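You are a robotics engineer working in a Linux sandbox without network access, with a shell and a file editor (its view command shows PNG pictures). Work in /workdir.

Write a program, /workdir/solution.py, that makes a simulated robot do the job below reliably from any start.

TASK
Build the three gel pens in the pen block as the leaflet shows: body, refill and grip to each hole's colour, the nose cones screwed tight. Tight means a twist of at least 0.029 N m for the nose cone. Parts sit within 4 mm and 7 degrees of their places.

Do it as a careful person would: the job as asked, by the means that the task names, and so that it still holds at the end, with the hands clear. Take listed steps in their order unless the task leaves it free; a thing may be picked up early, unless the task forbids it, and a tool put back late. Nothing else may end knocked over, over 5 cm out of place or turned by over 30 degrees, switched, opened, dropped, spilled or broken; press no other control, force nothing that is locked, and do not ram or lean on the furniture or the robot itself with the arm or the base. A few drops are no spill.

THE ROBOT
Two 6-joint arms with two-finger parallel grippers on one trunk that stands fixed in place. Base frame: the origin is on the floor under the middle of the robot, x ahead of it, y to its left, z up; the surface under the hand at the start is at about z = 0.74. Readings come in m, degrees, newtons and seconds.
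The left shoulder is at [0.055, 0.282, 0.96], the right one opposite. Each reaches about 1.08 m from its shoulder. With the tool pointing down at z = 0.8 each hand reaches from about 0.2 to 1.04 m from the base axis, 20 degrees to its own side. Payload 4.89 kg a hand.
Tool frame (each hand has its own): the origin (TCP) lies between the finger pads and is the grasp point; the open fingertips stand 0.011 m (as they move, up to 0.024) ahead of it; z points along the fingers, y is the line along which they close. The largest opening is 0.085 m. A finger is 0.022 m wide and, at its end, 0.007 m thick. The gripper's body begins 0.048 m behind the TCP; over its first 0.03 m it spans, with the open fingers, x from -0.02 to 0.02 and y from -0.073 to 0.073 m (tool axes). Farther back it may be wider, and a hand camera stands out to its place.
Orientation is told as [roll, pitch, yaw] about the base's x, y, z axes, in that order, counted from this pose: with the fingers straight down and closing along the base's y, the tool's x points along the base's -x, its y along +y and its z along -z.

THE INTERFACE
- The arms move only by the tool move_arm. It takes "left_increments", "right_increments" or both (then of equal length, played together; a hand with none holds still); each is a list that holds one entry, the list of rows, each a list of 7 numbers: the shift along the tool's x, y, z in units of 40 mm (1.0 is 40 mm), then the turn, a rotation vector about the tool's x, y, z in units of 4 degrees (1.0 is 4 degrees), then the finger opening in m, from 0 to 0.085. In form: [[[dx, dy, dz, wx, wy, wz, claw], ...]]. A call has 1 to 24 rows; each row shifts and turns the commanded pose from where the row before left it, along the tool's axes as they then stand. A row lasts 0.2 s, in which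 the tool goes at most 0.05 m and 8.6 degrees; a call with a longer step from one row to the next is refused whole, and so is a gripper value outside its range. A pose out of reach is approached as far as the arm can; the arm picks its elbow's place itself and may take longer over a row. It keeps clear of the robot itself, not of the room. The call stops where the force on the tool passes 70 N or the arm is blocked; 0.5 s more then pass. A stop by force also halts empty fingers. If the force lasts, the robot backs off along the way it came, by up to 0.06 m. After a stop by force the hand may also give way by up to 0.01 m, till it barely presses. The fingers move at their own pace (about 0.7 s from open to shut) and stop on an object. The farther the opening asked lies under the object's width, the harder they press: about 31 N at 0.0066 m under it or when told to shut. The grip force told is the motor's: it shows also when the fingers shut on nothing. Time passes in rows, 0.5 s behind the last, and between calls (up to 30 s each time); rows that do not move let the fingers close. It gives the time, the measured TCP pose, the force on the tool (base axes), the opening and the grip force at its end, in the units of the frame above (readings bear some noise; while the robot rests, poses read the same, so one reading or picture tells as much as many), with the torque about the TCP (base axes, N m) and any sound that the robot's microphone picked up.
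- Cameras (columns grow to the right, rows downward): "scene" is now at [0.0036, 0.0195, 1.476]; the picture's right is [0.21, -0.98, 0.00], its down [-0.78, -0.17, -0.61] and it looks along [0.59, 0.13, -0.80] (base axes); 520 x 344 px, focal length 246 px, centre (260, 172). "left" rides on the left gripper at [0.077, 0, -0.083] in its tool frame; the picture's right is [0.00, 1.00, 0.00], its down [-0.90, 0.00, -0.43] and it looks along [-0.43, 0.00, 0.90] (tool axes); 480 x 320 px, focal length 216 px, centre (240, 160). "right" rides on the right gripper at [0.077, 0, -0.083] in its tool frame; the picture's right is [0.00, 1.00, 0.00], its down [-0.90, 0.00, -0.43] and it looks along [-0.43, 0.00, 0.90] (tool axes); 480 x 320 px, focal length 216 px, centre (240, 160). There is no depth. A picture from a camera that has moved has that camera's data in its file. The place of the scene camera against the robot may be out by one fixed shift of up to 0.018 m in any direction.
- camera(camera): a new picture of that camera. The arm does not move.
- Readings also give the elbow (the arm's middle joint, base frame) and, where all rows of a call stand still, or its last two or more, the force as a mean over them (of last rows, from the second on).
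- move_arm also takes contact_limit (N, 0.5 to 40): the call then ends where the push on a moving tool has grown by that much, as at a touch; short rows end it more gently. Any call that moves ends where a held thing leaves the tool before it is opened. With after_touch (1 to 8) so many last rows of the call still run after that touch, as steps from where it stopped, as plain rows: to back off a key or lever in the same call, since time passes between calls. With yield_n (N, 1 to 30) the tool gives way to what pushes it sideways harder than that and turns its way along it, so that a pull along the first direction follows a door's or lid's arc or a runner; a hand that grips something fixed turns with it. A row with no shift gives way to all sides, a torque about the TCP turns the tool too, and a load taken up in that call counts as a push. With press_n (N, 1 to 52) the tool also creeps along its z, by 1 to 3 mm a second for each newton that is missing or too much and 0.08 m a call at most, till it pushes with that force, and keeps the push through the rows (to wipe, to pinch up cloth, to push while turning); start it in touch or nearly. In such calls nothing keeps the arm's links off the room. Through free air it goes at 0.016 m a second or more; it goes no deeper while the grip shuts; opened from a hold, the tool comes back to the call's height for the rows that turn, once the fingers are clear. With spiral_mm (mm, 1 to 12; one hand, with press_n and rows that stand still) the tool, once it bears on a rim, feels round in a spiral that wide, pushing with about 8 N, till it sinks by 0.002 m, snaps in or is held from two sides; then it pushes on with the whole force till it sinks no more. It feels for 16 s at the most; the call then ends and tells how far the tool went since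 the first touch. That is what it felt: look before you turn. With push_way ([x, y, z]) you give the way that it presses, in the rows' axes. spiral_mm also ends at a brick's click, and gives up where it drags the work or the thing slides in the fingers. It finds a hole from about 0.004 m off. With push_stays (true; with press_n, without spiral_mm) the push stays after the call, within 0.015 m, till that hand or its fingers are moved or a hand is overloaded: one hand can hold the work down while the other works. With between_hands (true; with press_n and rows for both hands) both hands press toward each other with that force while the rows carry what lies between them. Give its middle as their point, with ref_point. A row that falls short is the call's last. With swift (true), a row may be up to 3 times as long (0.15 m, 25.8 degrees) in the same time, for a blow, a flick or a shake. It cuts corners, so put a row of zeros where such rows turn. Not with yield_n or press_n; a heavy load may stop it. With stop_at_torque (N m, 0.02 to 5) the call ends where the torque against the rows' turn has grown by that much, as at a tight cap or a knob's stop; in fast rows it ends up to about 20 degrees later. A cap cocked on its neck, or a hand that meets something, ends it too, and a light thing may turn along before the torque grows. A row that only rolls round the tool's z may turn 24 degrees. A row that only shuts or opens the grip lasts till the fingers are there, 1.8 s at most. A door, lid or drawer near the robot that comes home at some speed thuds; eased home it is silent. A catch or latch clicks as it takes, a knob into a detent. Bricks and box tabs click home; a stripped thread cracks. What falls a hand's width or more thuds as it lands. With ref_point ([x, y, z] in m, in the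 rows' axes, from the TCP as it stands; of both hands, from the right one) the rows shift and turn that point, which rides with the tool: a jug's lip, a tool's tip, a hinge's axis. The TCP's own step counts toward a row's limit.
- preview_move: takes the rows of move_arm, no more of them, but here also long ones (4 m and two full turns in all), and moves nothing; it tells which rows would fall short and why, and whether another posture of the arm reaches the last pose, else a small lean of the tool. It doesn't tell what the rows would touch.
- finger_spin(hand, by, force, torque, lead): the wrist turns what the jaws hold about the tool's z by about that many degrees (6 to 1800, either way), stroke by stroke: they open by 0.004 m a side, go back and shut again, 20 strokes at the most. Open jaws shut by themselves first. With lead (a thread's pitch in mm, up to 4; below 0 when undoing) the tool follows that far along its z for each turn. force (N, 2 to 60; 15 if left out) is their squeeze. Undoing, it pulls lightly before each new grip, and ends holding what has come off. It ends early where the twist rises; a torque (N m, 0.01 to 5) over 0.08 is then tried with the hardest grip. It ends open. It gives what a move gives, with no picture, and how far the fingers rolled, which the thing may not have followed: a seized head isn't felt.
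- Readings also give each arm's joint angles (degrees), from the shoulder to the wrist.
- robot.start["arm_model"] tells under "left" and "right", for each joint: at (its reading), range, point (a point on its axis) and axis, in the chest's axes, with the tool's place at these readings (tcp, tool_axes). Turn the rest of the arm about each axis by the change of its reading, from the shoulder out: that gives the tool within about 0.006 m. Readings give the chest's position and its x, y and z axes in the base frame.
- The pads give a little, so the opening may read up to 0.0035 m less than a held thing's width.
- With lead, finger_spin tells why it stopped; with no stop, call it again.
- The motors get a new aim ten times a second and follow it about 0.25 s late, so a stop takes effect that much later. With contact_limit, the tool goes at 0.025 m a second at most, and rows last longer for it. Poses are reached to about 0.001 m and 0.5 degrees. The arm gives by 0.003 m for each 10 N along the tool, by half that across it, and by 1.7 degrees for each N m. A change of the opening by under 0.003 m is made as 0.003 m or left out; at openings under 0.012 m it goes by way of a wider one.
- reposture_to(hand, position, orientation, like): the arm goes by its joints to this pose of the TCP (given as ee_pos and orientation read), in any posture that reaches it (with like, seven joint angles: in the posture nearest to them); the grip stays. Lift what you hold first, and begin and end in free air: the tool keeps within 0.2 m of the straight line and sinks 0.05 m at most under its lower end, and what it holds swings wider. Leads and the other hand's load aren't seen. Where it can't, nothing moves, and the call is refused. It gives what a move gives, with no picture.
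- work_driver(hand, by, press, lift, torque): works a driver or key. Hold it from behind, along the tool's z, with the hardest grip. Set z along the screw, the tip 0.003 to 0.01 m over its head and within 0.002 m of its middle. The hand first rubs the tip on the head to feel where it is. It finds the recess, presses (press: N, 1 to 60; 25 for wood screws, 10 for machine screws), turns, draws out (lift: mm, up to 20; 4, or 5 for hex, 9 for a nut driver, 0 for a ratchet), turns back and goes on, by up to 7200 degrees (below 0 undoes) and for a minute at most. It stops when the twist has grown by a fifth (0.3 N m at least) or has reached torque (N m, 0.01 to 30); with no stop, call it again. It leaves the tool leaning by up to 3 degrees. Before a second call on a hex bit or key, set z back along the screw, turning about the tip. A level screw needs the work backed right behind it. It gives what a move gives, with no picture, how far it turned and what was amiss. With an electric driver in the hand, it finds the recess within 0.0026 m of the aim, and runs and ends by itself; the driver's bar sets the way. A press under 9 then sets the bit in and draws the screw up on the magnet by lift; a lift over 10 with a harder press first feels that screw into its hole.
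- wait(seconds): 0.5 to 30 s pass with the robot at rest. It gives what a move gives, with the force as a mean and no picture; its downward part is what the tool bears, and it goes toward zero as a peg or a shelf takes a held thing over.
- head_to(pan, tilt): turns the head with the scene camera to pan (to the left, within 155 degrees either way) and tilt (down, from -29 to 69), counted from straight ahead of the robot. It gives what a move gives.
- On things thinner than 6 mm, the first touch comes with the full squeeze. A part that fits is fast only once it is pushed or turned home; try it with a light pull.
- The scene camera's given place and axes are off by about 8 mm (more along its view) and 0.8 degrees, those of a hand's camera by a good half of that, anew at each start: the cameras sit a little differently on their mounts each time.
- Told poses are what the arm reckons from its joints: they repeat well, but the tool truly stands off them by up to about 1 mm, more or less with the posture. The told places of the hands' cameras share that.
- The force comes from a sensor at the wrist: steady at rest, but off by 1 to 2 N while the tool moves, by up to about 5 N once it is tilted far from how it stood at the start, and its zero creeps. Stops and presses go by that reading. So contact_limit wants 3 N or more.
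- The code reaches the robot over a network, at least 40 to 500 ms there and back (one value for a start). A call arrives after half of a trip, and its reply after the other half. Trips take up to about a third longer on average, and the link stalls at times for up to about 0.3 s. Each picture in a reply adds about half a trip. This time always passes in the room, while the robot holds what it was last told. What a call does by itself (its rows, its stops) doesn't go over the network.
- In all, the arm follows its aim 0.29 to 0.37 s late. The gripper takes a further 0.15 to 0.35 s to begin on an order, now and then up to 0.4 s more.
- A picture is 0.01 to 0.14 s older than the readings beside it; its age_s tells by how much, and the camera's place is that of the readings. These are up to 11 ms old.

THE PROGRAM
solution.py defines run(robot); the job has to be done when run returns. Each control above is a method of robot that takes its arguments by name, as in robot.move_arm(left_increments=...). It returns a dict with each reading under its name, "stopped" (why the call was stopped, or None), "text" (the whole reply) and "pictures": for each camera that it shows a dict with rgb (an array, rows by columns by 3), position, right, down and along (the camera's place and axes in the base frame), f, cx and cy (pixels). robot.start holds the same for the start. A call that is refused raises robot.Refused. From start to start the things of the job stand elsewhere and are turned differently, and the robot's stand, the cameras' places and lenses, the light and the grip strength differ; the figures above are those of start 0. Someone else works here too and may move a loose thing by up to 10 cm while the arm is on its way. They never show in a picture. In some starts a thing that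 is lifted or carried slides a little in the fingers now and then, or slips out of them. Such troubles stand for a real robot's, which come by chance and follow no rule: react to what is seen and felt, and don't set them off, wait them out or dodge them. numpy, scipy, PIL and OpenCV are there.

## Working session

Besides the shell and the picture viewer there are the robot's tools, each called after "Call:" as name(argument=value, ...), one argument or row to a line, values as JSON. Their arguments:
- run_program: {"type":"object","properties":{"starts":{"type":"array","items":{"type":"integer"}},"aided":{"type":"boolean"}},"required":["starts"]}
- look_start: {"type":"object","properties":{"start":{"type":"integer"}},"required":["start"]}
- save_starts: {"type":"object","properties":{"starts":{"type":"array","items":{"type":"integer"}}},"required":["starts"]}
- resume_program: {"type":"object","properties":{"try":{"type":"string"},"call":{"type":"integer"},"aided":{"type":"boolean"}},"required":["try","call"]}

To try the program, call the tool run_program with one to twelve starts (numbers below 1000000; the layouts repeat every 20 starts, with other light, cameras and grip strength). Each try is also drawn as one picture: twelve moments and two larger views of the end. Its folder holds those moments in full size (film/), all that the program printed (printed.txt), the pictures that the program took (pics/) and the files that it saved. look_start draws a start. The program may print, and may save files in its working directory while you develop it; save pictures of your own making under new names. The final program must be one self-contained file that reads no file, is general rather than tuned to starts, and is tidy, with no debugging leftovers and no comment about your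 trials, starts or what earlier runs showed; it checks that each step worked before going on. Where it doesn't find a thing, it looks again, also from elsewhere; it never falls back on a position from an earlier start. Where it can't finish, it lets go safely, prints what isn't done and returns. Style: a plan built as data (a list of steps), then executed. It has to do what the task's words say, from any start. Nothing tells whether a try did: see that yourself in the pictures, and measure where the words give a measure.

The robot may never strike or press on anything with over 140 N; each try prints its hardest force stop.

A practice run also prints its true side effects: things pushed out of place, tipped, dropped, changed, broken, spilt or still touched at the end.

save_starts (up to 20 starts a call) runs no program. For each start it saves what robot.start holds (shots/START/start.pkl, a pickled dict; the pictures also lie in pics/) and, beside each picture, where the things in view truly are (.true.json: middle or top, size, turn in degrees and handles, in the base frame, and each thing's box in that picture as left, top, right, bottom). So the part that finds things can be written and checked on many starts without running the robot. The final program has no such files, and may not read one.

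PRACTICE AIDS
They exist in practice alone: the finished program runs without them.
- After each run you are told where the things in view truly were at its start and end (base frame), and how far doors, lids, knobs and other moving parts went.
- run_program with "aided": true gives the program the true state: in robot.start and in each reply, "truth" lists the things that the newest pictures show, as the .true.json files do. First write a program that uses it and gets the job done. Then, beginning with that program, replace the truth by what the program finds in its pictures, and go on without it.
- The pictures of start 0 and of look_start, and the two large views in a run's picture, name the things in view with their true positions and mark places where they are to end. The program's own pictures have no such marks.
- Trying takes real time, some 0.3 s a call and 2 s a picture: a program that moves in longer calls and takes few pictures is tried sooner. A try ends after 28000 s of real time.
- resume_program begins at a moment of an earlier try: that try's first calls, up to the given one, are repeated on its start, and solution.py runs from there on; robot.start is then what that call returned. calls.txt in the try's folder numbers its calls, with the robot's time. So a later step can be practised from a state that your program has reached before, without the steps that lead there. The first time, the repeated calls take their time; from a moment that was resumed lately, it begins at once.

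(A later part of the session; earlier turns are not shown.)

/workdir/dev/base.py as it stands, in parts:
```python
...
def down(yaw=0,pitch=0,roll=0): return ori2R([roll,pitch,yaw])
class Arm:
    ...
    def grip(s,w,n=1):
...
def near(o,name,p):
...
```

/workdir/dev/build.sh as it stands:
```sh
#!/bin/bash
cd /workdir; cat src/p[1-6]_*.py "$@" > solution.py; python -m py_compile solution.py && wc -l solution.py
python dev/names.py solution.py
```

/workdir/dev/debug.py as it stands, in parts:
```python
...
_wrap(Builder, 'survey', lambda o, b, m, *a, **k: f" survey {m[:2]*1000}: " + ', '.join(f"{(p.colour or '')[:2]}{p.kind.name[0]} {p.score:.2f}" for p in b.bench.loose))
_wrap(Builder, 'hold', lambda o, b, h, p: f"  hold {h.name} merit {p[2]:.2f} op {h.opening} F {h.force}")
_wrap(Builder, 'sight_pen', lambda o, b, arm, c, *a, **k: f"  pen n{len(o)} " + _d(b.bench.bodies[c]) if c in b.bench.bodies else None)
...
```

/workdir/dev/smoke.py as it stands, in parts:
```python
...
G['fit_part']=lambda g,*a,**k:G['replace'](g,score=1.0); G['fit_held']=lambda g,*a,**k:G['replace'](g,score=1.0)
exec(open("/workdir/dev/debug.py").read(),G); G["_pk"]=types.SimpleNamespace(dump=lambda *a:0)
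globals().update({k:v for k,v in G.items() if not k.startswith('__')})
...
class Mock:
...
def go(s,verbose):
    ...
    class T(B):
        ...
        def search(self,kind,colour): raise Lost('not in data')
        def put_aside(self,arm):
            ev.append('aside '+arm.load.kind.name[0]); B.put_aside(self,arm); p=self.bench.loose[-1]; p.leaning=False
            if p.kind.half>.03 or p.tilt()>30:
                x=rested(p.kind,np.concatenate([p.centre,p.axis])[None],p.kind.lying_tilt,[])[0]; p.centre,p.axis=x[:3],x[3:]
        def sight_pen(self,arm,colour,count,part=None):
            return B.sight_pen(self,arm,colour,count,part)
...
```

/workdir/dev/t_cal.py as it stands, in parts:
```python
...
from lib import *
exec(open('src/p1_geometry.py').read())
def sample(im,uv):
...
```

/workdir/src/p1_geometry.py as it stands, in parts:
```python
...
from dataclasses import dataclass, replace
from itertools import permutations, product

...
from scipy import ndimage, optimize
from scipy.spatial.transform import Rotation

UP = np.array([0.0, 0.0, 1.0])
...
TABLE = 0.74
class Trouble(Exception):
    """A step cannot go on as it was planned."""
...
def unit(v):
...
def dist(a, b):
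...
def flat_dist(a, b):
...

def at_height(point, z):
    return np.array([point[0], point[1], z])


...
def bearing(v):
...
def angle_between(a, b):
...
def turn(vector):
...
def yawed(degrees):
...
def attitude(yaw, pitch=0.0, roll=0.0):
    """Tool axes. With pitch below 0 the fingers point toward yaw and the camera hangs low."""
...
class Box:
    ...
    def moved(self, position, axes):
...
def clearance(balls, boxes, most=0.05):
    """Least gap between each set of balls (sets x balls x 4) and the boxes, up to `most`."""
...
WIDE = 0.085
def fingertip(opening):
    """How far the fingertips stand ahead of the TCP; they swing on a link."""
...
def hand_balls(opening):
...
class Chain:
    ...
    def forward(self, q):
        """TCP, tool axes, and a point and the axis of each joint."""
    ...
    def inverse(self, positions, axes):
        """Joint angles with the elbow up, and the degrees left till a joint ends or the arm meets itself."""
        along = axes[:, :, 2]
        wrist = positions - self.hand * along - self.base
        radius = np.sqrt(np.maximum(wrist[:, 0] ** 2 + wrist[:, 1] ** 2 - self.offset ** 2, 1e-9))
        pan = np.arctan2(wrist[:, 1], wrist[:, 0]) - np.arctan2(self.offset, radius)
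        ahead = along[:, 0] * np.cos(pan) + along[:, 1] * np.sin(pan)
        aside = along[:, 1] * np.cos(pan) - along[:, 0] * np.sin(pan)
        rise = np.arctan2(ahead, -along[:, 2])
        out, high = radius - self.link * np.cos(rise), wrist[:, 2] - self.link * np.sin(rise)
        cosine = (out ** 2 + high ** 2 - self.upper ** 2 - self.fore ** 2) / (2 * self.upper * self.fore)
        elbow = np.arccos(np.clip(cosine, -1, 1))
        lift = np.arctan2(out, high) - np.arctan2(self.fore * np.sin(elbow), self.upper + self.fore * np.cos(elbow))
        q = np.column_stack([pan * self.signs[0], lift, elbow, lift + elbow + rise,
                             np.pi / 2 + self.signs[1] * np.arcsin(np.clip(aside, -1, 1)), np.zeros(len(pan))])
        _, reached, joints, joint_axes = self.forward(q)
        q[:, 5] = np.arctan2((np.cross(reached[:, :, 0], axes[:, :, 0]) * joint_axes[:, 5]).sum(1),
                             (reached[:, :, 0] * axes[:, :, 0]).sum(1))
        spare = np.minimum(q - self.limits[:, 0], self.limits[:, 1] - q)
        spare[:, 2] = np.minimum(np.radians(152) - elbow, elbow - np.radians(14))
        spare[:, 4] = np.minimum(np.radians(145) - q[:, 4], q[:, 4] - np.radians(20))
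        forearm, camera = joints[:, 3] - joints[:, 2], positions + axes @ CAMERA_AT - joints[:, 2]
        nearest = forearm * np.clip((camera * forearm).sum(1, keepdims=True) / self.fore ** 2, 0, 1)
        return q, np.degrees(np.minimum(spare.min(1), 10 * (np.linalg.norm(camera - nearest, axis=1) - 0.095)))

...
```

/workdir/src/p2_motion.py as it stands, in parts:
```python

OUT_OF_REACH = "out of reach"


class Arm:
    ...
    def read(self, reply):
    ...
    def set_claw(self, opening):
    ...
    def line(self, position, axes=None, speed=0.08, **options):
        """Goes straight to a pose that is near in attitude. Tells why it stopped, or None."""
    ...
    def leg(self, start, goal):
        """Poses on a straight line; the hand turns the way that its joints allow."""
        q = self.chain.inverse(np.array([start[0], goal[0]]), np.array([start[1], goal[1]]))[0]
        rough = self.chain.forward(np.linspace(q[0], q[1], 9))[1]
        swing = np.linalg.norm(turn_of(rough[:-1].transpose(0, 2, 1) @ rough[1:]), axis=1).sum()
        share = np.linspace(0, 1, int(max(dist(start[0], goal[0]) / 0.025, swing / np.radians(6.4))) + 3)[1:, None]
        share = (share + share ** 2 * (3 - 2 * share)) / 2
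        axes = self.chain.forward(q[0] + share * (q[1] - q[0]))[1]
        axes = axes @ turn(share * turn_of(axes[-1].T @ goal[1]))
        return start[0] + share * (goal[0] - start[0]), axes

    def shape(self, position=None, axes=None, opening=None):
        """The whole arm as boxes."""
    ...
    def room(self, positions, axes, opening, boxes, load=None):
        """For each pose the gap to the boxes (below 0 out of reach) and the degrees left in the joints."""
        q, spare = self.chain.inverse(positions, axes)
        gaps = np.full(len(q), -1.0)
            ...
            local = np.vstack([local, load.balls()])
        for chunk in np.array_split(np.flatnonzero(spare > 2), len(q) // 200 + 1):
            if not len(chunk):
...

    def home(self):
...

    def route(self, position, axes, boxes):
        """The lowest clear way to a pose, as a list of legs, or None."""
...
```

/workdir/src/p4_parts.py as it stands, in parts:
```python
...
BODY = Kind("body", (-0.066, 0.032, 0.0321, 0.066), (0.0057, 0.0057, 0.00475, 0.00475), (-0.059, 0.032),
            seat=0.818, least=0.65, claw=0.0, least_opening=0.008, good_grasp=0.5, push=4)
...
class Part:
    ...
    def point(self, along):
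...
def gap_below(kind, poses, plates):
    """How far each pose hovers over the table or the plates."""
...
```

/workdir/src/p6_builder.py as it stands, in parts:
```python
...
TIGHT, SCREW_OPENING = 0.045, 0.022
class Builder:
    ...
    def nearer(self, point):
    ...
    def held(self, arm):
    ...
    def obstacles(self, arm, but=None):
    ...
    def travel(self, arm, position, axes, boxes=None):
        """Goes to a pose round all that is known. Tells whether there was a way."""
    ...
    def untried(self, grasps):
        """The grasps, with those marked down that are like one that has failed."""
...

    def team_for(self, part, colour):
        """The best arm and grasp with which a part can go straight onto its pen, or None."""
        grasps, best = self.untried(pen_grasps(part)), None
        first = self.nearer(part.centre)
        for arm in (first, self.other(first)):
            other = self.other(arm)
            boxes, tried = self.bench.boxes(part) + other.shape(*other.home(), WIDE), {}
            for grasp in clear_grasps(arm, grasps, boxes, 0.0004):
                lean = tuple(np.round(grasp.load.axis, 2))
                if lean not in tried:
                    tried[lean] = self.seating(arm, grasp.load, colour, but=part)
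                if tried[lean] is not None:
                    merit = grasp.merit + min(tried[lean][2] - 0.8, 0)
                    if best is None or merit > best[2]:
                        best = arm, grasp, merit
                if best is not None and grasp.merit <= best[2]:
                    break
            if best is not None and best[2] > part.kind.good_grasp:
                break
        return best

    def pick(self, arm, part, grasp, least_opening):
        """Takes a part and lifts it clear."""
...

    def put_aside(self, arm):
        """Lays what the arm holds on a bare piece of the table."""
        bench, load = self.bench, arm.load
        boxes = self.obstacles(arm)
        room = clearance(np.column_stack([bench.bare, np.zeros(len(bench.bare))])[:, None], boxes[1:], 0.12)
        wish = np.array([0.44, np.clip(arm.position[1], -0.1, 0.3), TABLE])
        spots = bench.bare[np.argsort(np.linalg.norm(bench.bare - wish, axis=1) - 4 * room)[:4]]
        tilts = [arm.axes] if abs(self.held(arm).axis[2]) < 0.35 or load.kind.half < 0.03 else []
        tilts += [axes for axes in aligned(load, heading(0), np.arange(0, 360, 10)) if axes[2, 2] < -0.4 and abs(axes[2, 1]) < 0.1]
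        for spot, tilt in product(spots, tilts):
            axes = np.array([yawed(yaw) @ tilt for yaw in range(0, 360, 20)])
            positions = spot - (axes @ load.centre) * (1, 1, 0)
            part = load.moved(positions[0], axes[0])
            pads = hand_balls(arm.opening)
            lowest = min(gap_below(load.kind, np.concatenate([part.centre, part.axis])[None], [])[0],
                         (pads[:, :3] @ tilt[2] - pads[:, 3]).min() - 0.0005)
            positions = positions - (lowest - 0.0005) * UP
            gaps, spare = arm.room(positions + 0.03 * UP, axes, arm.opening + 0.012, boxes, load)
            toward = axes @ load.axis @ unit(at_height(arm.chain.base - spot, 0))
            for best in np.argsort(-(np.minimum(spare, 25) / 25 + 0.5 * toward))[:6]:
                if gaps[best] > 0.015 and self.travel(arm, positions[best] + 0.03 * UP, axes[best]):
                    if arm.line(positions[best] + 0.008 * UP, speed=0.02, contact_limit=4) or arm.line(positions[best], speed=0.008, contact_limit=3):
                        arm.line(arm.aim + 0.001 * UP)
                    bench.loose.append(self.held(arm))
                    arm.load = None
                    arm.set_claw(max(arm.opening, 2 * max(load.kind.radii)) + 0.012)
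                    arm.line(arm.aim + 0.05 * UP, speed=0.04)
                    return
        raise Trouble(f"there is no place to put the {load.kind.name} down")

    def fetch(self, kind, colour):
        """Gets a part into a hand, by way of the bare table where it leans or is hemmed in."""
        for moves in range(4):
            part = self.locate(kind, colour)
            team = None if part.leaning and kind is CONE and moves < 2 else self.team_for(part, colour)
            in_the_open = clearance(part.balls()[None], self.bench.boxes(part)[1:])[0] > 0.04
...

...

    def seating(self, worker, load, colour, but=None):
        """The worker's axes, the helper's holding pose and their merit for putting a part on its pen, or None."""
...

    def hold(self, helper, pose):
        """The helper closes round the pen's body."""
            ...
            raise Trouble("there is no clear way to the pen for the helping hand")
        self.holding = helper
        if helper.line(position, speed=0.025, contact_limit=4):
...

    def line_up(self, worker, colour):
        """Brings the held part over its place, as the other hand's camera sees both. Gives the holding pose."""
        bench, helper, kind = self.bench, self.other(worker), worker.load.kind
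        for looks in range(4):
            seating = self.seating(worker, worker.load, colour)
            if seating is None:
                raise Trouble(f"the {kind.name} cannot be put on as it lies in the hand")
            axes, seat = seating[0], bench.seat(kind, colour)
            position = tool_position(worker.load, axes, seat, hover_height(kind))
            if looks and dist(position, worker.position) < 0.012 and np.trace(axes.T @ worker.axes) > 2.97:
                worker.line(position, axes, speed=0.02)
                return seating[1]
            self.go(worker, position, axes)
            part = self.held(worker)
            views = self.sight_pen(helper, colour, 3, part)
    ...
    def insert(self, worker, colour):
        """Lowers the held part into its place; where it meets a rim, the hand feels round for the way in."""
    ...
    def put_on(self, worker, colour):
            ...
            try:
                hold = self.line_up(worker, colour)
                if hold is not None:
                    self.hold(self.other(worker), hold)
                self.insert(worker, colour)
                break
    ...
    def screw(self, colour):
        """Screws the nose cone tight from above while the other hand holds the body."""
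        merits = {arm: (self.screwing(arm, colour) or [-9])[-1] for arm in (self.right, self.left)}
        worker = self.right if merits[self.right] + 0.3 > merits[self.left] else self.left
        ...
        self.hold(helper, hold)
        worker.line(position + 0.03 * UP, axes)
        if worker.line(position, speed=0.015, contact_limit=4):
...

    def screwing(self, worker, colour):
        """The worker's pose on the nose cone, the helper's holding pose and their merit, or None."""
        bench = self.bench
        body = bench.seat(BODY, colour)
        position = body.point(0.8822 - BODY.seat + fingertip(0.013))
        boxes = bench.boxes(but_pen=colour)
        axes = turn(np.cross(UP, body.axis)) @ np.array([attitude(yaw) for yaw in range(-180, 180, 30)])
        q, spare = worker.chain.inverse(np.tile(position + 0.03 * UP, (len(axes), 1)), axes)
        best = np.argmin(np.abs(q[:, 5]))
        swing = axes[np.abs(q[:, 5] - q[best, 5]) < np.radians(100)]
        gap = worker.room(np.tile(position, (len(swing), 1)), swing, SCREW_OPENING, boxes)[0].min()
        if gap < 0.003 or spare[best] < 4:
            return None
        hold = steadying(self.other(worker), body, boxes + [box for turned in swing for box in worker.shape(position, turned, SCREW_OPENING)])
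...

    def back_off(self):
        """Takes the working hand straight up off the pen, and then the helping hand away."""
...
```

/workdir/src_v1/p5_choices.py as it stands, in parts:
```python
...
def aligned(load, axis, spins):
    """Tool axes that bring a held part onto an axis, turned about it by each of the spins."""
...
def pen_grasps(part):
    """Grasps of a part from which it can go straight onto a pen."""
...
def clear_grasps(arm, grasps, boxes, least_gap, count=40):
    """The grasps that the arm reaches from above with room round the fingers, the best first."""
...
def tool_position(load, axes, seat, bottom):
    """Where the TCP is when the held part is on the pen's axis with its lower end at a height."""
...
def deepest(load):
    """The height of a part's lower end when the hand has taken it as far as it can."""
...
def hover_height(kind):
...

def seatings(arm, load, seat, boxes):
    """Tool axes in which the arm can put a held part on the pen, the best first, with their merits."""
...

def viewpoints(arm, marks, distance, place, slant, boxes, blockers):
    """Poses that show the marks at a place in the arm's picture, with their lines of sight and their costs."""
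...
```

View /workdir/view/a.png

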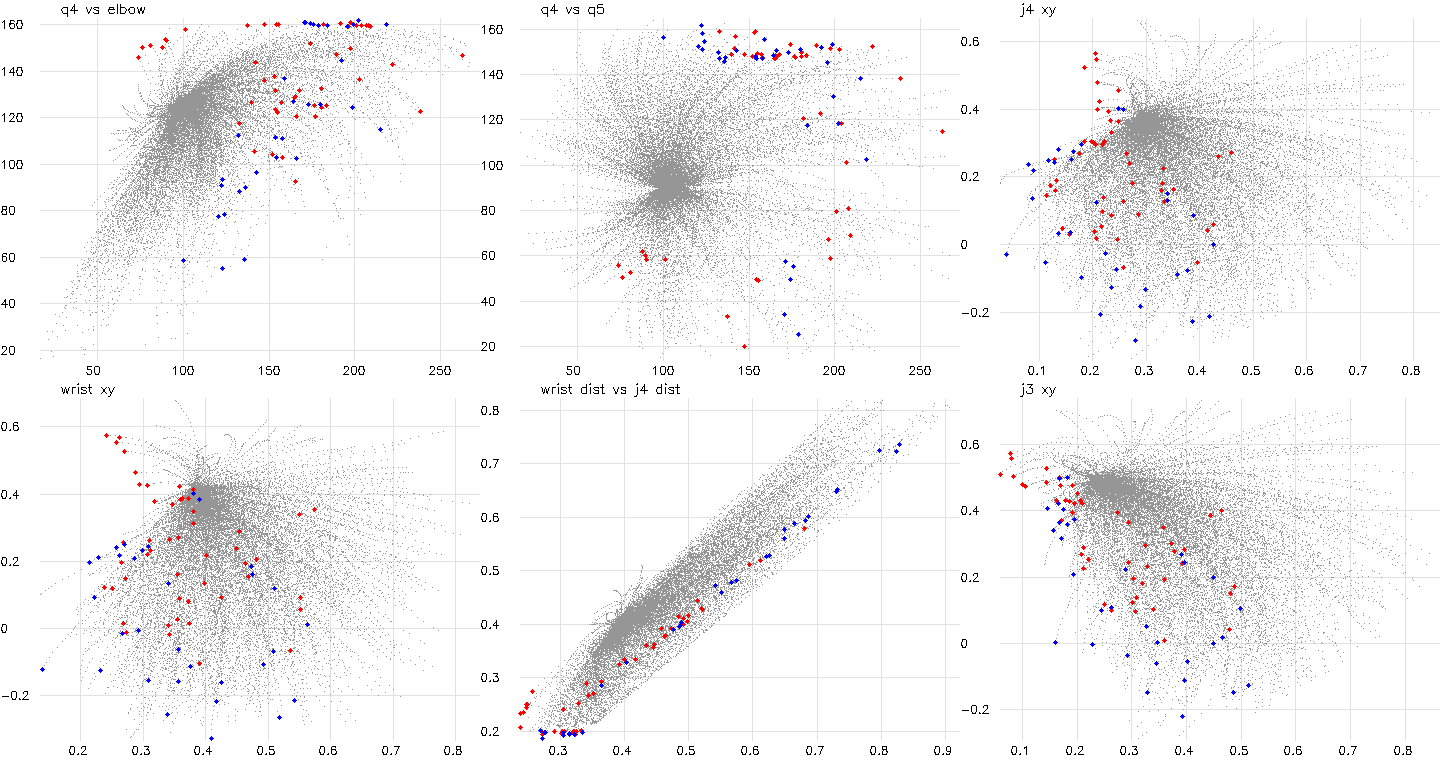

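```bash
cd /workdir; cat > dev/ed.py <<'E'
P1,P2,P3,P4,P5,P6=[f'/workdir/src/{n}.py' for n in ('p1_geometry','p2_motion','p3_view','p4_parts','p5_choices','p6_builder')]
def sub(path, old, new, count=1):
    s=open(path).read(); assert old in s, (path, old[:70]); open(path,'w').write(s.replace(old,new,count))
def between(path, a, b, new):
    s=open(path).read(); i=s.index(a); j=len(s) if b is None else s.index(b,i+1); open(path,'w').write(s[:i]+new+s[j:])
E
python - <<'E'
import sys; sys.path.insert(0,'dev'); from ed import *
sub(P1,'np.minimum(np.radians(152) - elbow, elbow - np.radians(14))','np.minimum(np.minimum(np.radians(159), np.radians(113) + 0.4 * q[:, 3]) - elbow, elbow - np.radians(14))')
sub(P1,'from scipy.spatial.transform import Rotation','from scipy.sparse.csgraph import dijkstra\nfrom scipy.spatial.transform import Rotation')
sub(P2,'np.flatnonzero(spare > 2)','np.flatnonzero(spare > -3)')
sub(P2,'OUT_OF_REACH = "out of reach"\n','OUT_OF_REACH = "out of reach"\nBERTH = 0.018\n')
between(P2,'    def route(',None,'''    def waypoints(self, ends):
        """Poses to go by: above and behind both ends, and strewn between them and the arm's home."""
        dice = np.random.default_rng(0)
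        q = self.chain.inverse(*columns([*ends, self.home()]))[0]
        positions, axes = self.chain.forward(dice.dirichlet((0.7,) * 3, 50) @ q + dice.normal(0, 0.15, (50, 6)))[:2]
        return ([(at + step * way, turned) for at, turned in ends for way in (UP, -turned[:, 2]) for step in (0.04, 0.1, 0.18)]
                + list(zip(positions + dice.uniform(0, 0.12, (50, 1)) * UP, axes)) + [self.home()])

    def route(self, position, axes, boxes):
        """The quickest clear way to a pose, as a list of legs, or None."""
        ends = [(self.aim, self.aim_axes), (position, axes)]
        opening = self.opening if self.load is not None else self.claw
        end_gaps, end_spare = self.room(*columns(ends), opening, boxes, self.load)

        def are_clear(points, turns):
            gaps, spare = self.room(points, turns, opening, boxes, self.load)
            wanted = np.min([gap - 0.002 + 0.12 * np.linalg.norm(points - end[0], axis=1) for gap, end in zip(end_gaps, ends)], 0)
            return (gaps >= np.minimum(wanted, BERTH)) & (spare > min(end_spare[0] - 0.5, 1.5))

        def clear_leg(start, goal):
            leg = self.leg(start, goal)
            smooth = np.abs(np.diff(self.chain.inverse(*leg)[0], axis=0)).max() < np.radians(20)
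            return leg if smooth and all(are_clear(leg[0][i::3], leg[1][i::3]).all() for i in (1, 0, 2)) else None

        if end_gaps[1] < -0.003:
            return None
        legs = {(0, 1): clear_leg(*ends)}
        if legs[0, 1]:
            return [legs[0, 1]]
        others = self.waypoints(ends)
        stops = ends + [stop for stop, clear in zip(others, are_clear(*columns(others))) if clear]
        points, wrists = columns(stops)[0], self.chain.inverse(*columns(stops))[0][:, 3:]
        seconds = 1.5 + np.hypot(np.linalg.norm(points - points[:, None], axis=2) / 0.125,
                                 np.linalg.norm(wrists - wrists[:, None], axis=2) / 0.6)
        while len(legs) < 250:
            onward, path = dijkstra(seconds, indices=1, return_predecessors=True)[1], [0]
            if onward[0] < 0:
                break
            while path[-1] != 1:
                path.append(onward[path[-1]])
            for a, b in pairwise(path):
                if (a, b) not in legs:
                    legs[a, b] = clear_leg(stops[a], stops[b])
                if legs[a, b] is None:
                    seconds[a, b] = seconds[b, a] = np.inf
                    break
            else:
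                return [legs[pair] for pair in pairwise(path)]
        return None
''')
sub(P2,'swing / np.radians(6.4))) + 3)[1:, None]','swing / np.radians(6.4))) + 4)[1:, None]')
sub(P1,'import permutations, product','import pairwise, permutations, product')
sub(P1,'def at_height(','def columns(rows):\n    return [np.array(column) for column in zip(*rows)]\n\n\ndef at_height(')
between(P5,'def seatings(','def viewpoints(','''def ease(gaps, spare):
    """A merit for room round an arm and in its joints; below 0 where there is too little."""
    return np.where((gaps > 0.0025) & (spare > 2), 50 * np.minimum(gaps, 0.02) + np.minimum(spare, 25) / 25, -9)


def seatings(arm, load, seat, boxes):
    """Tool axes in which the arm can put a held part on the pen, the best first, with their merits.

    A part that is already upright in the hand keeps its turn if it can."""
    axes = aligned(load, seat.axis, np.arange(0, 360, 15))
    bonus = np.zeros(len(axes))
    if arm.load is not None and angle_between(arm.aim_axes @ load.axis, seat.axis) < 30:
        off = np.cross(arm.aim_axes @ load.axis, seat.axis)
        axes = np.vstack([axes, [turn(unit(off) * np.arcsin(np.linalg.norm(off))) @ arm.aim_axes]])
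        bonus = np.append(bonus, 2 if flat_dist(arm.aim, seat.centre) < 0.06 else 0.2)
    width = 2 * max(load.kind.radii)
    merits = np.min([ease(*arm.room(tool_position(load, axes, seat, bottom) + lift * UP, axes, opening, boxes))
                     for bottom, lift, opening in ((deepest(load), 0, width + 0.012), (deepest(load), 0.06, width + 0.012),
                                                   (hover_height(load.kind), 0.01, width))], 0)
    return [(axes[i], merits[i] + bonus[i]) for i in np.argsort(-merits - bonus) if merits[i] > 0]


HOLD_OPENING, HOLD_APPROACH = 0.026, 0.06


def side_holds(body):
    """Poses in which a hand holds a standing body from the side, with merits yet to be cut down."""
    turns = product(range(0, 360, 10), (-66, -58, -50, -42, 42, 50, 58, 66, 74))
    axes = turn(np.cross(UP, body.axis)) @ np.array([attitude(yaw, pitch) for yaw, pitch in turns])
    return [(body.point(0.002) - turned @ (0, 0, 0.012), turned, np.inf) for turned in axes]


def clear_holds(arm, holds, boxes):
    """The holds that the arm can reach into past the boxes, the best first."""
    for back in (0, HOLD_APPROACH, HOLD_APPROACH / 2):
        if holds:
            positions, axes, merits = columns(holds)
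            merits = np.minimum(merits, ease(*arm.room(positions - back * axes[:, :, 2], axes, HOLD_OPENING, boxes)))
            holds = [(positions[i], axes[i], merits[i]) for i in np.argsort(-merits) if merits[i] > 0]
    return holds


@dataclass
class Teamwork:
    """The working hand's axes on a pen, and the poses in which the other hand can hold the body meanwhile."""
    axes: np.ndarray
    holds: list
    merit: float


''')
# builder
between(P6,'    def team_for(','    def pick(','''    def team_for(self, part, colour):
        """The best arm and grasp with which a part can go straight onto its pen, and their merit, or None."""
        grasps, best = self.untried(pen_grasps(part)), None
        first = self.nearer(part.centre)
        for arm in (first, self.other(first)):
            other, teams = self.other(arm), {}
            holds = self.holds_for(other, colour, part)
            for grasp in clear_grasps(arm, grasps, self.bench.boxes(part) + other.shape(*other.home(), WIDE), 0.0004):
                if best is not None and grasp.merit <= best[2]:
                    break
                lean = tuple(np.round(grasp.load.axis, 2))
                if lean not in teams:
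                    teams[lean] = self.seating(arm, grasp.load, colour, holds, part)
                merit = grasp.merit + min(teams[lean].merit - 1, 0) if teams[lean] else -np.inf
                if merit > (best[2] if best else -np.inf):
                    best = arm, grasp, merit
            if best is not None and best[2] > part.kind.good_grasp:
                break
        return best

''')
between(P6,'    def put_aside(','    def fetch(','''    def put_aside(self, arm):
        """Lays what the arm holds on a bare piece of the table."""
        bench, load = self.bench, arm.load
        boxes = self.obstacles(arm)
        room = clearance(np.column_stack([bench.bare, np.zeros(len(bench.bare))])[:, None], boxes[1:], 0.12)
        wish = np.array([0.46, np.clip(arm.position[1], -0.1, 0.3), TABLE])
        spots = bench.bare[np.argsort(np.linalg.norm(bench.bare - wish, axis=1) - 3 * room)[:12:4]]
        tilts = sorted((attitude(0, pitch) for pitch in range(-65, 66, 5)),
                       key=lambda tilt: abs(angle_between(tilt @ load.axis, UP) - load.kind.lying_tilt) - 20 * -tilt[2, 2])
        if load.kind.half < 0.03 and arm.axes[2, 2] < -0.5:
            tilts = [arm.axes] + tilts
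        for tilt, spot in product(tilts[:3], spots):
            axes = np.array([yawed(yaw) @ tilt for yaw in range(0, 360, 20)])
            positions = spot - (axes @ load.centre) * (1, 1, 0)
            part, pads = load.moved(positions[0], axes[0]), hand_balls(arm.opening)
            lowest = min(gap_below(load.kind, np.concatenate([part.centre, part.axis])[None], [])[0],
                         (pads[:, :3] @ tilt[2] - pads[:, 3]).min() - 0.0005)
            positions = positions - (lowest - 0.0005) * UP
            merits = ease(*arm.room(positions + 0.03 * UP, axes, arm.opening + 0.012, boxes, load))
            merits += 0.5 * axes @ load.axis @ unit(at_height(arm.chain.base - spot, 0))
            for best in np.argsort(-merits)[:2]:
                if merits[best] > 0.8 and self.travel(arm, positions[best] + 0.03 * UP, axes[best]):
                    return self.set_down(arm, positions[best])
        raise Trouble(f"there is no place to put the {load.kind.name} down")

    def set_down(self, arm, position):
        """Lowers a part till it touches, and leaves it there."""
        if arm.line(position + 0.008 * UP, speed=0.02, contact_limit=4) or arm.line(position, speed=0.008, contact_limit=3):
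            arm.line(arm.aim + 0.001 * UP)
        part, arm.load = self.held(arm), None
        self.bench.loose.append(replace(part, leaning=False))
        arm.set_claw(max(arm.opening, 2 * max(part.kind.radii)) + 0.012)
        arm.line(arm.aim + 0.05 * UP, speed=0.04)

''')
between(P6,'    def seating(','    def sight_pen(','''    def holds_for(self, helper, colour, but=None):
        return clear_holds(helper, side_holds(self.bench.seat(BODY, colour)), self.bench.boxes(but, colour))

    def seating(self, worker, load, colour, holds, but=None):
        """The best teamwork for putting a part on its pen, or None. A body needs no helping hand."""
        seat, best = self.bench.seat(load.kind, colour), None
        for axes, merit in seatings(worker, load, seat, self.bench.boxes(but, colour)):
            if load.kind is BODY:
                return Teamwork(axes, [], merit)
            if not holds or best is not None and merit + min(holds[0][2] - 1.3, 0) < best.merit + 0.1:
                break
            sweep = [box for bottom in (deepest(load), hover_height(load.kind))
                     for box in worker.shape(tool_position(load, axes, seat, bottom), axes, 0.026)]
            left = clear_holds(self.other(worker), holds, sweep)
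            if left and (best is None or merit + min(left[0][2] - 1.3, 0) > best.merit):
                best = Teamwork(axes, left, merit + min(left[0][2] - 1.3, 0))
        return best

''')
between(P6,'    def hold(','        self.holding = helper','''    def hold(self, helper, holds):
        """The helper closes round the pen's body, in a good pose that is near."""
        helper.set_claw(HOLD_OPENING)
        positions, turns, merits = columns(holds)
        merits = np.minimum(merits, 1.6) - 0.08 * np.abs(helper.chain.inverse(positions, turns)[0] - helper.q).sum(1)
        for best in np.argsort(-merits)[:9:4]:
            position, axes = positions[best], turns[best]
            if self.travel(helper, position - HOLD_APPROACH * axes[:, 2], axes):
                break
        else:
            raise Trouble("there is no clear way to the pen for the helping hand")
''')
between(P6,'    def line_up(','            part = self.held(worker)','''    def line_up(self, worker, colour):
        """Brings the held part over its place, as the other hand's camera sees both. Gives the helper's holds."""
        bench, helper, kind = self.bench, self.other(worker), worker.load.kind
        for looks in range(4):
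            team = self.seating(worker, worker.load, colour, [] if kind is BODY else self.holds_for(helper, colour))
            if team is None:
                raise Trouble(f"the {kind.name} cannot be put on as it lies in the hand")
            position = tool_position(worker.load, team.axes, bench.seat(kind, colour), hover_height(kind))
            if looks and dist(position, worker.position) < 0.012 and np.trace(team.axes.T @ worker.axes) > 2.97:
                worker.line(position, team.axes, speed=0.02)
                return team.holds
            self.go(worker, position, team.axes)
''')
sub(P6,'''                hold = self.line_up(worker, colour)
                if hold is not None:
                    self.hold(self.other(worker), hold)
''','''                holds = self.line_up(worker, colour)
                if holds:
                    self.hold(self.other(worker), holds)
''')
between(P6,'        merits = {arm: (self.screwing','        worker.line(position + 0.03 * UP, axes)','''        teams = {arm: self.screwing(arm, colour) for arm in (self.right, self.left)}
        worker = max(teams, key=lambda arm: teams[arm].merit if teams[arm] else -9)
        helper, team = self.other(worker), teams[worker]
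        for looks in range(4):
            if team is None:
                raise Trouble("the nose cone cannot be reached from above")
            position, axes = screwing_position(self.bench.seat(BODY, colour)), team.axes
            if looks and dist(position + 0.03 * UP, worker.position) < 0.01:
                break
            worker.set_claw(SCREW_OPENING)
            self.go(worker, position + 0.03 * UP, axes)
            self.sight_pen(helper, colour, count=2)
            team = self.screwing(worker, colour)
        self.hold(helper, team.holds)
''')
between(P6,'    def screwing(','    def back_off(','''    def screwing(self, worker, colour):
        """The teamwork for turning a nose cone from above, with the wrist in the middle of its range, or None."""
        body = self.bench.seat(BODY, colour)
        axes = turn(np.cross(UP, body.axis)) @ np.array([attitude(yaw) for yaw in range(-180, 180, 30)])
        positions = np.tile(screwing_position(body), (len(axes), 1))
        rolls = np.abs(worker.chain.inverse(positions, axes)[0][:, 5])
        swing = rolls < np.radians(105)
        merit = ease(*worker.room(positions[swing], axes[swing], SCREW_OPENING, self.bench.boxes(but_pen=colour))).min()
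        sweep = [box for turned in axes[swing] for box in worker.shape(positions[0], turned, SCREW_OPENING)]
        holds = clear_holds(self.other(worker), self.holds_for(self.other(worker), colour), sweep)
        return Teamwork(axes[np.argmin(rolls)], holds, min(merit, holds[0][2])) if holds and merit > 0 else None

''')
sub(P5,'def ease(','''def screwing_position(body):
    """Where the TCP is when the fingertips take the nose cone's rim, just above the grip."""
    return body.point(0.8822 - BODY.seat + fingertip(0.013))


def ease(''')
sub('dev/debug.py','f"  hold {h.name} merit {p[2]:.2f} op','f"  hold {h.name} of {len(p)} best {p[0][2]:.2f} toward {bearing(h.axes[:,2]):.0f} pitch {angle_between(h.axes[:,2],-UP):.0f} op')
E
dev/build.sh dev/debug.py; export OMP_NUM_THREADS=1 OPENBLAS_NUM_THREADS=1; (timeout 560 python dev/smoke.py 21 & timeout 560 python dev/smoke.py 20; wait)
```

```text
1950 solution.py
unused: []
21 t 0 calls 0 pics 0 cpu 0  | Traceback (most recent call last): /   File "<string>", line 46, in g /   File "src", line 1838, in attempt /   File "/workdir/dev/smoke.py", line 37, in lay_out /     for arm in (self.left,self.right): assert self.travel(arm,*arm.home(),self.bench.room+self.other(arm).shape()) /                                               ~~~
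20 t 0 calls 0 pics 0 cpu 0  | Traceback (most recent call last): /   File "<string>", line 46, in g /   File "src", line 1838, in attempt /   File "/workdir/dev/smoke.py", line 37, in lay_out /     for arm in (self.left,self.right): assert self.travel(arm,*arm.home(),self.bench.room+self.other(arm).shape()) /                                               ~~~
```

```bash
cd /workdir; ls; ls dev src runs; wc -l src/*; cat src/p1_geometry.py
```

```text
__pycache__
data
dev
pics
runs
shots
solution.py
src
src_v1
start0
view
dev:
base.py
build.sh
collect.py
debug.py
e1.py
e10.py
e11.py
e12.py
e13.py
e14.py
e15.py
e16.py
e2.py
e3.py
e4.py
e5.py
e6.py
e7.py
e8.py
e9.py
ed.py
last.sh
lib.py
mont.py
names.py
smoke.py
t_cal.py
t_chain.py
t_cone.py
t_cone2.py
t_cone3.py
t_cone4.py
t_false.py
t_hold.py
t_hold2.py
t_parts.py
t_plan.py
t_scan.py
t_self.py
t_self2.py
t_stand.py
v1.py
v2.py
v3.py
v4.py
v5.py
v6.py

runs:
002_start0
003_start0
004_start0
005_start0
006_start0
007_start0
008_start17
008_start2
008_start3
008_start4
008_start7
008_start8
009_start0
010_start0
011_start0
012_start0
013_start0
014_start0
015_start0
016_start0
017_start20
017_start27
018_start21
018_start22
018_start23
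018_start24
018_start25
018_start26
018_start28
018_start29
018_start30
019_start31
019_start32
019_start33
019_start34
019_start35
019_start36
019_start37
019_start38
019_start39
020_start1
021_start1
022_start0
022_start1
022_start10
022_start11
022_start2
022_start3
022_start4
022_start5
022_start6
022_start7
022_start8
022_start9
023_start1

src:
p1_geometry.py
p2_motion.py
p3_view.py
p4_parts.py
p5_choices.py
p6_builder.py
  256 src/p1_geometry.py
  163 src/p2_motion.py
  308 src/p3_view.py
  341 src/p4_parts.py
  198 src/p5_choices.py
  595 src/p6_builder.py
 1861 total
"""Builds three gel pens in the pen block: bodies, then refills, then grips, then nose cones."""
from dataclasses import dataclass, replace
from itertools import pairwise, permutations, product

import cv2
import numpy as np
from scipy import ndimage, optimize
from scipy.sparse.csgraph import dijkstra
from scipy.spatial.transform import Rotation

UP = np.array([0.0, 0.0, 1.0])
FLIP = np.diag([-1.0, 1.0, -1.0])
TABLE = 0.74


class Trouble(Exception):
    """A step cannot go on as it was planned."""


class Lost(Trouble):
    """A part is nowhere to be found, so that trying again is of no use."""


# ---------------------------------------------------------------- geometry

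def unit(v):
    v = np.asarray(v, float)
    return v / np.maximum(np.linalg.norm(v, axis=-1, keepdims=True), 1e-12)


def dist(a, b):
    return float(np.linalg.norm(np.subtract(a, b)))


def flat_dist(a, b):
    return dist(a[:2], b[:2])


def columns(rows):
    return [np.array(column) for column in zip(*rows)]


def at_height(point, z):
    return np.array([point[0], point[1], z])


def heading(degrees):
    return np.array([np.cos(np.radians(degrees)), np.sin(np.radians(degrees)), 0.0])


def bearing(v):
    return float(np.degrees(np.arctan2(v[1], v[0])))


def angle_between(a, b):
    return float(np.degrees(np.arccos(np.clip(unit(a) @ unit(b), -1, 1))))


def turn(vector):
    return Rotation.from_rotvec(vector).as_matrix()


def turn_of(matrix):
    return Rotation.from_matrix(matrix).as_rotvec()


def yawed(degrees):
    return turn(UP * np.radians(degrees))


def attitude(yaw, pitch=0.0, roll=0.0):
    """Tool axes. With pitch below 0 the fingers point toward yaw and the camera hangs low."""
    return Rotation.from_euler("xyz", [roll, pitch, yaw], degrees=True).as_matrix() @ FLIP


def frame_along(axis):
    """Axes whose z is the given one and whose y is level."""
    z = unit(axis)
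    y = np.cross(UP, z)
    y = unit(y) if np.linalg.norm(y) > 1e-6 else np.array([0.0, 1.0, 0.0])
    return np.column_stack([np.cross(y, z), y, z])


@dataclass
class Box:
    """A box with rounded edges; with no width it is a rod with round ends."""
    centre: np.ndarray
    axes: np.ndarray
    half: np.ndarray
    round: float = 0.0

    def moved(self, position, axes):
        return Box(position + axes @ self.centre, axes @ self.axes, self.half, self.round)

    def distance(self, points):
        out = np.abs((points - self.centre) @ self.axes) - self.half
        return np.sqrt((np.maximum(out, 0) ** 2).sum(-1)) + np.minimum(out.max(-1), 0) - self.round

    def hides(self, points, eye):
        """Whether the box stands between each point and the eye."""
        local = (points - self.centre) @ self.axes
        way = (eye - self.centre) @ self.axes - local + 1e-9
        middle, span = -local / way, (self.half + self.round - 0.0007) / np.abs(way)
        return (middle + span).min(-1) > np.maximum((middle - span).max(-1), 0)

    def corners(self):
        signs = np.array(list(product((-1, 1), repeat=3)))
        return self.centre + (signs * (self.half + self.round)) @ self.axes.T

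    def balls(self, pitch):
        """Rows of x, y, z, radius that trace the surface."""
        lines = [np.linspace(-h, h, int(np.ceil(2 * h / pitch)) + 1) for h in self.half]
        grid = np.array(list(product(*lines)))
        grid = grid[(np.abs(grid) >= self.half - 1e-9).any(1)]
        return np.column_stack([self.centre + grid @ self.axes.T, np.full(len(grid), self.round)])


def slab(low, high, rounding=0.0):
    low, high = np.array(low, float), np.array(high, float)
    return Box((low + high) / 2, np.eye(3), np.abs(high - low) / 2 - rounding, rounding)


def rod(a, b, radius):
    a, b = np.array(a, float), np.array(b, float)
    return Box((a + b) / 2, frame_along(b - a), np.array([0, 0, dist(a, b) / 2]), radius)


def clearance(balls, boxes, most=0.05):
    """Least gap between each set of balls (sets x balls x 4) and the boxes, up to `most`."""
    points, radii = balls[..., :3].reshape(-1, 3), balls[..., 3].ravel()
    gaps = np.full(len(points), most)
    for box in boxes:
        reach = np.linalg.norm(box.half) + box.round + most
        near = np.flatnonzero(((points - box.centre) ** 2).sum(1) < (reach + radii) ** 2)
        gaps[near] = np.minimum(gaps[near], box.distance(points[near]) - radii[near])
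    return gaps.reshape(balls.shape[:-1]).min(-1)


def climb(score, start, spread, rounds=12, crowd=100):
    """Cross-entropy search for the best of `score`, which rates many rows at once."""
    dice = np.random.default_rng(0)
    middle, shape = np.array(start, float), np.diag(spread)
    for _ in range(rounds):
        tries = middle + dice.standard_normal((crowd, len(middle))) @ shape.T
        tries[0] = middle
        best = tries[np.argsort(-score(tries))[:crowd // 7]]
        scatter = (best - middle).T @ (best - middle) / len(best)
        middle, shape = best.mean(0), np.linalg.cholesky(0.75 * scatter + 0.25 * shape @ shape.T)
    return middle, float(score(middle[None])[0])


# ---------------------------------------------------------------- the hand and the arm

PAD_HALF_WIDTH = 0.011
PAD_LENGTH = 0.0375
CAMERA_AT = np.array([0.077, 0.0, -0.083])
CAMERA_ALONG = unit([-0.43, 0.0, 0.90])
WIDE = 0.085


def fingertip(opening):
    """How far the fingertips stand ahead of the TCP; they swing on a link."""
    return float(np.sqrt(0.0575 ** 2 - (opening / 2 - 0.0057) ** 2) - 0.033)


def hand_shape(opening):
    """The gripper in tool axes, as pairs of a box and the room to leave round it."""
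    gap, tip = opening / 2, fingertip(opening)
    shape = [(rod((0, 0, -0.098), (0, 0, -0.15), 0.04), 0.008),
             (slab((-0.021, -0.04, -0.1), (0.021, 0.04, -0.048), 0.008), 0.005),
             (slab(CAMERA_AT + (-0.02, -0.017, -0.03), CAMERA_AT + (0.026, 0.017, 0.007), 0.006), 0.006),
             (rod((0.03, 0, -0.11), CAMERA_AT + (0, 0, -0.015), 0.008), 0.006)]
    for side in (-1, 1):
        knuckle = (0, side * (gap + 0.025), tip - 0.051)
        elbow = (0, side * (0.055 + 0.18 * gap), -0.064 - 0.5 * gap)
        shape += [(slab((-0.011, side * gap, tip - PAD_LENGTH), (0.011, side * (gap + 0.0075), tip)), 0.0),
                  (slab((-0.011, side * gap, tip - 0.05), (0.011, side * (gap + 0.0135), tip - 0.009)), 0.0005),
                  (slab((-0.0195, side * gap, tip - 0.066), (0.0195, side * (gap + 0.016), tip - 0.049), 0.004), 0.002)]
        for a, b, width in ((knuckle, (0, side * (gap + 0.009), tip - 0.022), 0.005), (knuckle, elbow, 0.013),
                            (elbow, (0, side * 0.03, -0.083), 0.008),
                            ((0, side * (gap + 0.007), tip - 0.058), (0, side * 0.013, -0.077), 0.013)):
            link = rod(a, b, 0.007)
            shape.append((replace(link, half=link.half + (0, width, 0)), 0.003))
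    return shape


def hand_balls(opening):
    return np.vstack([box.balls(0.008 if room < 0.002 else 0.014) + (0, 0, 0, room)
                      for box, room in hand_shape(opening)])


class Chain:
    """Forward and inverse kinematics of one arm, for many poses at once."""

    def __init__(self, model, chest, chest_axes):
        used = [i for i, (low, high) in enumerate(model["range"]) if high > low]
        self.used = used
        self.at = np.radians(model["at"])[used]
        self.limits = np.radians(model["range"])[used]
        self.axes = unit(np.array(model["axis"])[used] @ chest_axes)
        self.points = chest + np.array(model["point"])[used] @ chest_axes
        self.tcp = chest + np.array(model["tcp"]) @ chest_axes
        self.tool = Rotation.from_matrix((np.array(model["tool_axes"]) @ chest_axes).T).as_matrix()
        # At zero readings the upper arm, the forearm and the first wrist link lie in one known plane.
        _, _, joints, axes = self.forward(np.zeros((1, 6)))
        joints, axes = joints[0], axes[0]
        self.base, self.signs = joints[0], np.sign([axes[0, 2], axes[4, 0]])
        self.upper, self.fore = joints[2, 2] - joints[1, 2], joints[3, 2] - joints[2, 2]
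        self.link, self.offset = joints[5, 0] - joints[3, 0], joints[4, 1] - joints[0, 1]
        self.hand = float((self.tcp - self.points[4]) @ self.tool[:, 2])

    def forward(self, q):
        """TCP, tool axes, and a point and the axis of each joint."""
        spin, shift = np.tile(np.eye(3), (len(q), 1, 1)), np.zeros((len(q), 3))
        joints, axes = [], []
        for i, (point, axis) in enumerate(zip(self.points, self.axes)):
            joints.append(spin @ point + shift)
            axes.append(spin @ axis)
            spin = spin @ turn((q[:, i] - self.at[i])[:, None] * axis)
            shift = joints[-1] - spin @ point
        return spin @ self.tcp + shift, spin @ self.tool, np.stack(joints, 1), np.stack(axes, 1)

    def inverse(self, positions, axes):
        """Joint angles with the elbow up, and the degrees left till a joint ends or the arm meets itself."""
        along = axes[:, :, 2]
        wrist = positions - self.hand * along - self.base
        radius = np.sqrt(np.maximum(wrist[:, 0] ** 2 + wrist[:, 1] ** 2 - self.offset ** 2, 1e-9))
        pan = np.arctan2(wrist[:, 1], wrist[:, 0]) - np.arctan2(self.offset, radius)
        ahead = along[:, 0] * np.cos(pan) + along[:, 1] * np.sin(pan)
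        aside = along[:, 1] * np.cos(pan) - along[:, 0] * np.sin(pan)
        rise = np.arctan2(ahead, -along[:, 2])
        out, high = radius - self.link * np.cos(rise), wrist[:, 2] - self.link * np.sin(rise)
        cosine = (out ** 2 + high ** 2 - self.upper ** 2 - self.fore ** 2) / (2 * self.upper * self.fore)
        elbow = np.arccos(np.clip(cosine, -1, 1))
        lift = np.arctan2(out, high) - np.arctan2(self.fore * np.sin(elbow), self.upper + self.fore * np.cos(elbow))
        q = np.column_stack([pan * self.signs[0], lift, elbow, lift + elbow + rise,
                             np.pi / 2 + self.signs[1] * np.arcsin(np.clip(aside, -1, 1)), np.zeros(len(pan))])
        _, reached, joints, joint_axes = self.forward(q)
        q[:, 5] = np.arctan2((np.cross(reached[:, :, 0], axes[:, :, 0]) * joint_axes[:, 5]).sum(1),
                             (reached[:, :, 0] * axes[:, :, 0]).sum(1))
        spare = np.minimum(q - self.limits[:, 0], self.limits[:, 1] - q)
        spare[:, 2] = np.minimum(np.minimum(np.radians(159), np.radians(113) + 0.4 * q[:, 3]) - elbow, elbow - np.radians(14))
        spare[:, 4] = np.minimum(np.radians(145) - q[:, 4], q[:, 4] - np.radians(20))
        forearm, camera = joints[:, 3] - joints[:, 2], positions + axes @ CAMERA_AT - joints[:, 2]
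        nearest = forearm * np.clip((camera * forearm).sum(1, keepdims=True) / self.fore ** 2, 0, 1)
        return q, np.degrees(np.minimum(spare.min(1), 10 * (np.linalg.norm(camera - nearest, axis=1) - 0.095)))

    def links(self, q):
        """The arm's links as (one end, other end, radius), the hand left out."""
        tcp, tool, joints, axes = self.forward(q)
        inward = axes[:, 1] * np.sign(self.offset)
        elbow, wrist = joints[:, 2], joints[:, 4]
        return [(joints[:, 1], elbow + 0.138 * inward, 0.068), (elbow + 0.15 * inward, elbow, 0.068),
                (elbow, joints[:, 3], 0.05), (joints[:, 3] - 0.03 * inward, wrist + 0.025 * inward, 0.05),
                (wrist - 0.025 * self.signs[1] * axes[:, 4], tcp - self.hand * tool[:, :, 2], 0.048),
                (tcp - (self.hand + 0.025) * tool[:, :, 2], tcp - 0.15 * tool[:, :, 2], 0.046)]
```

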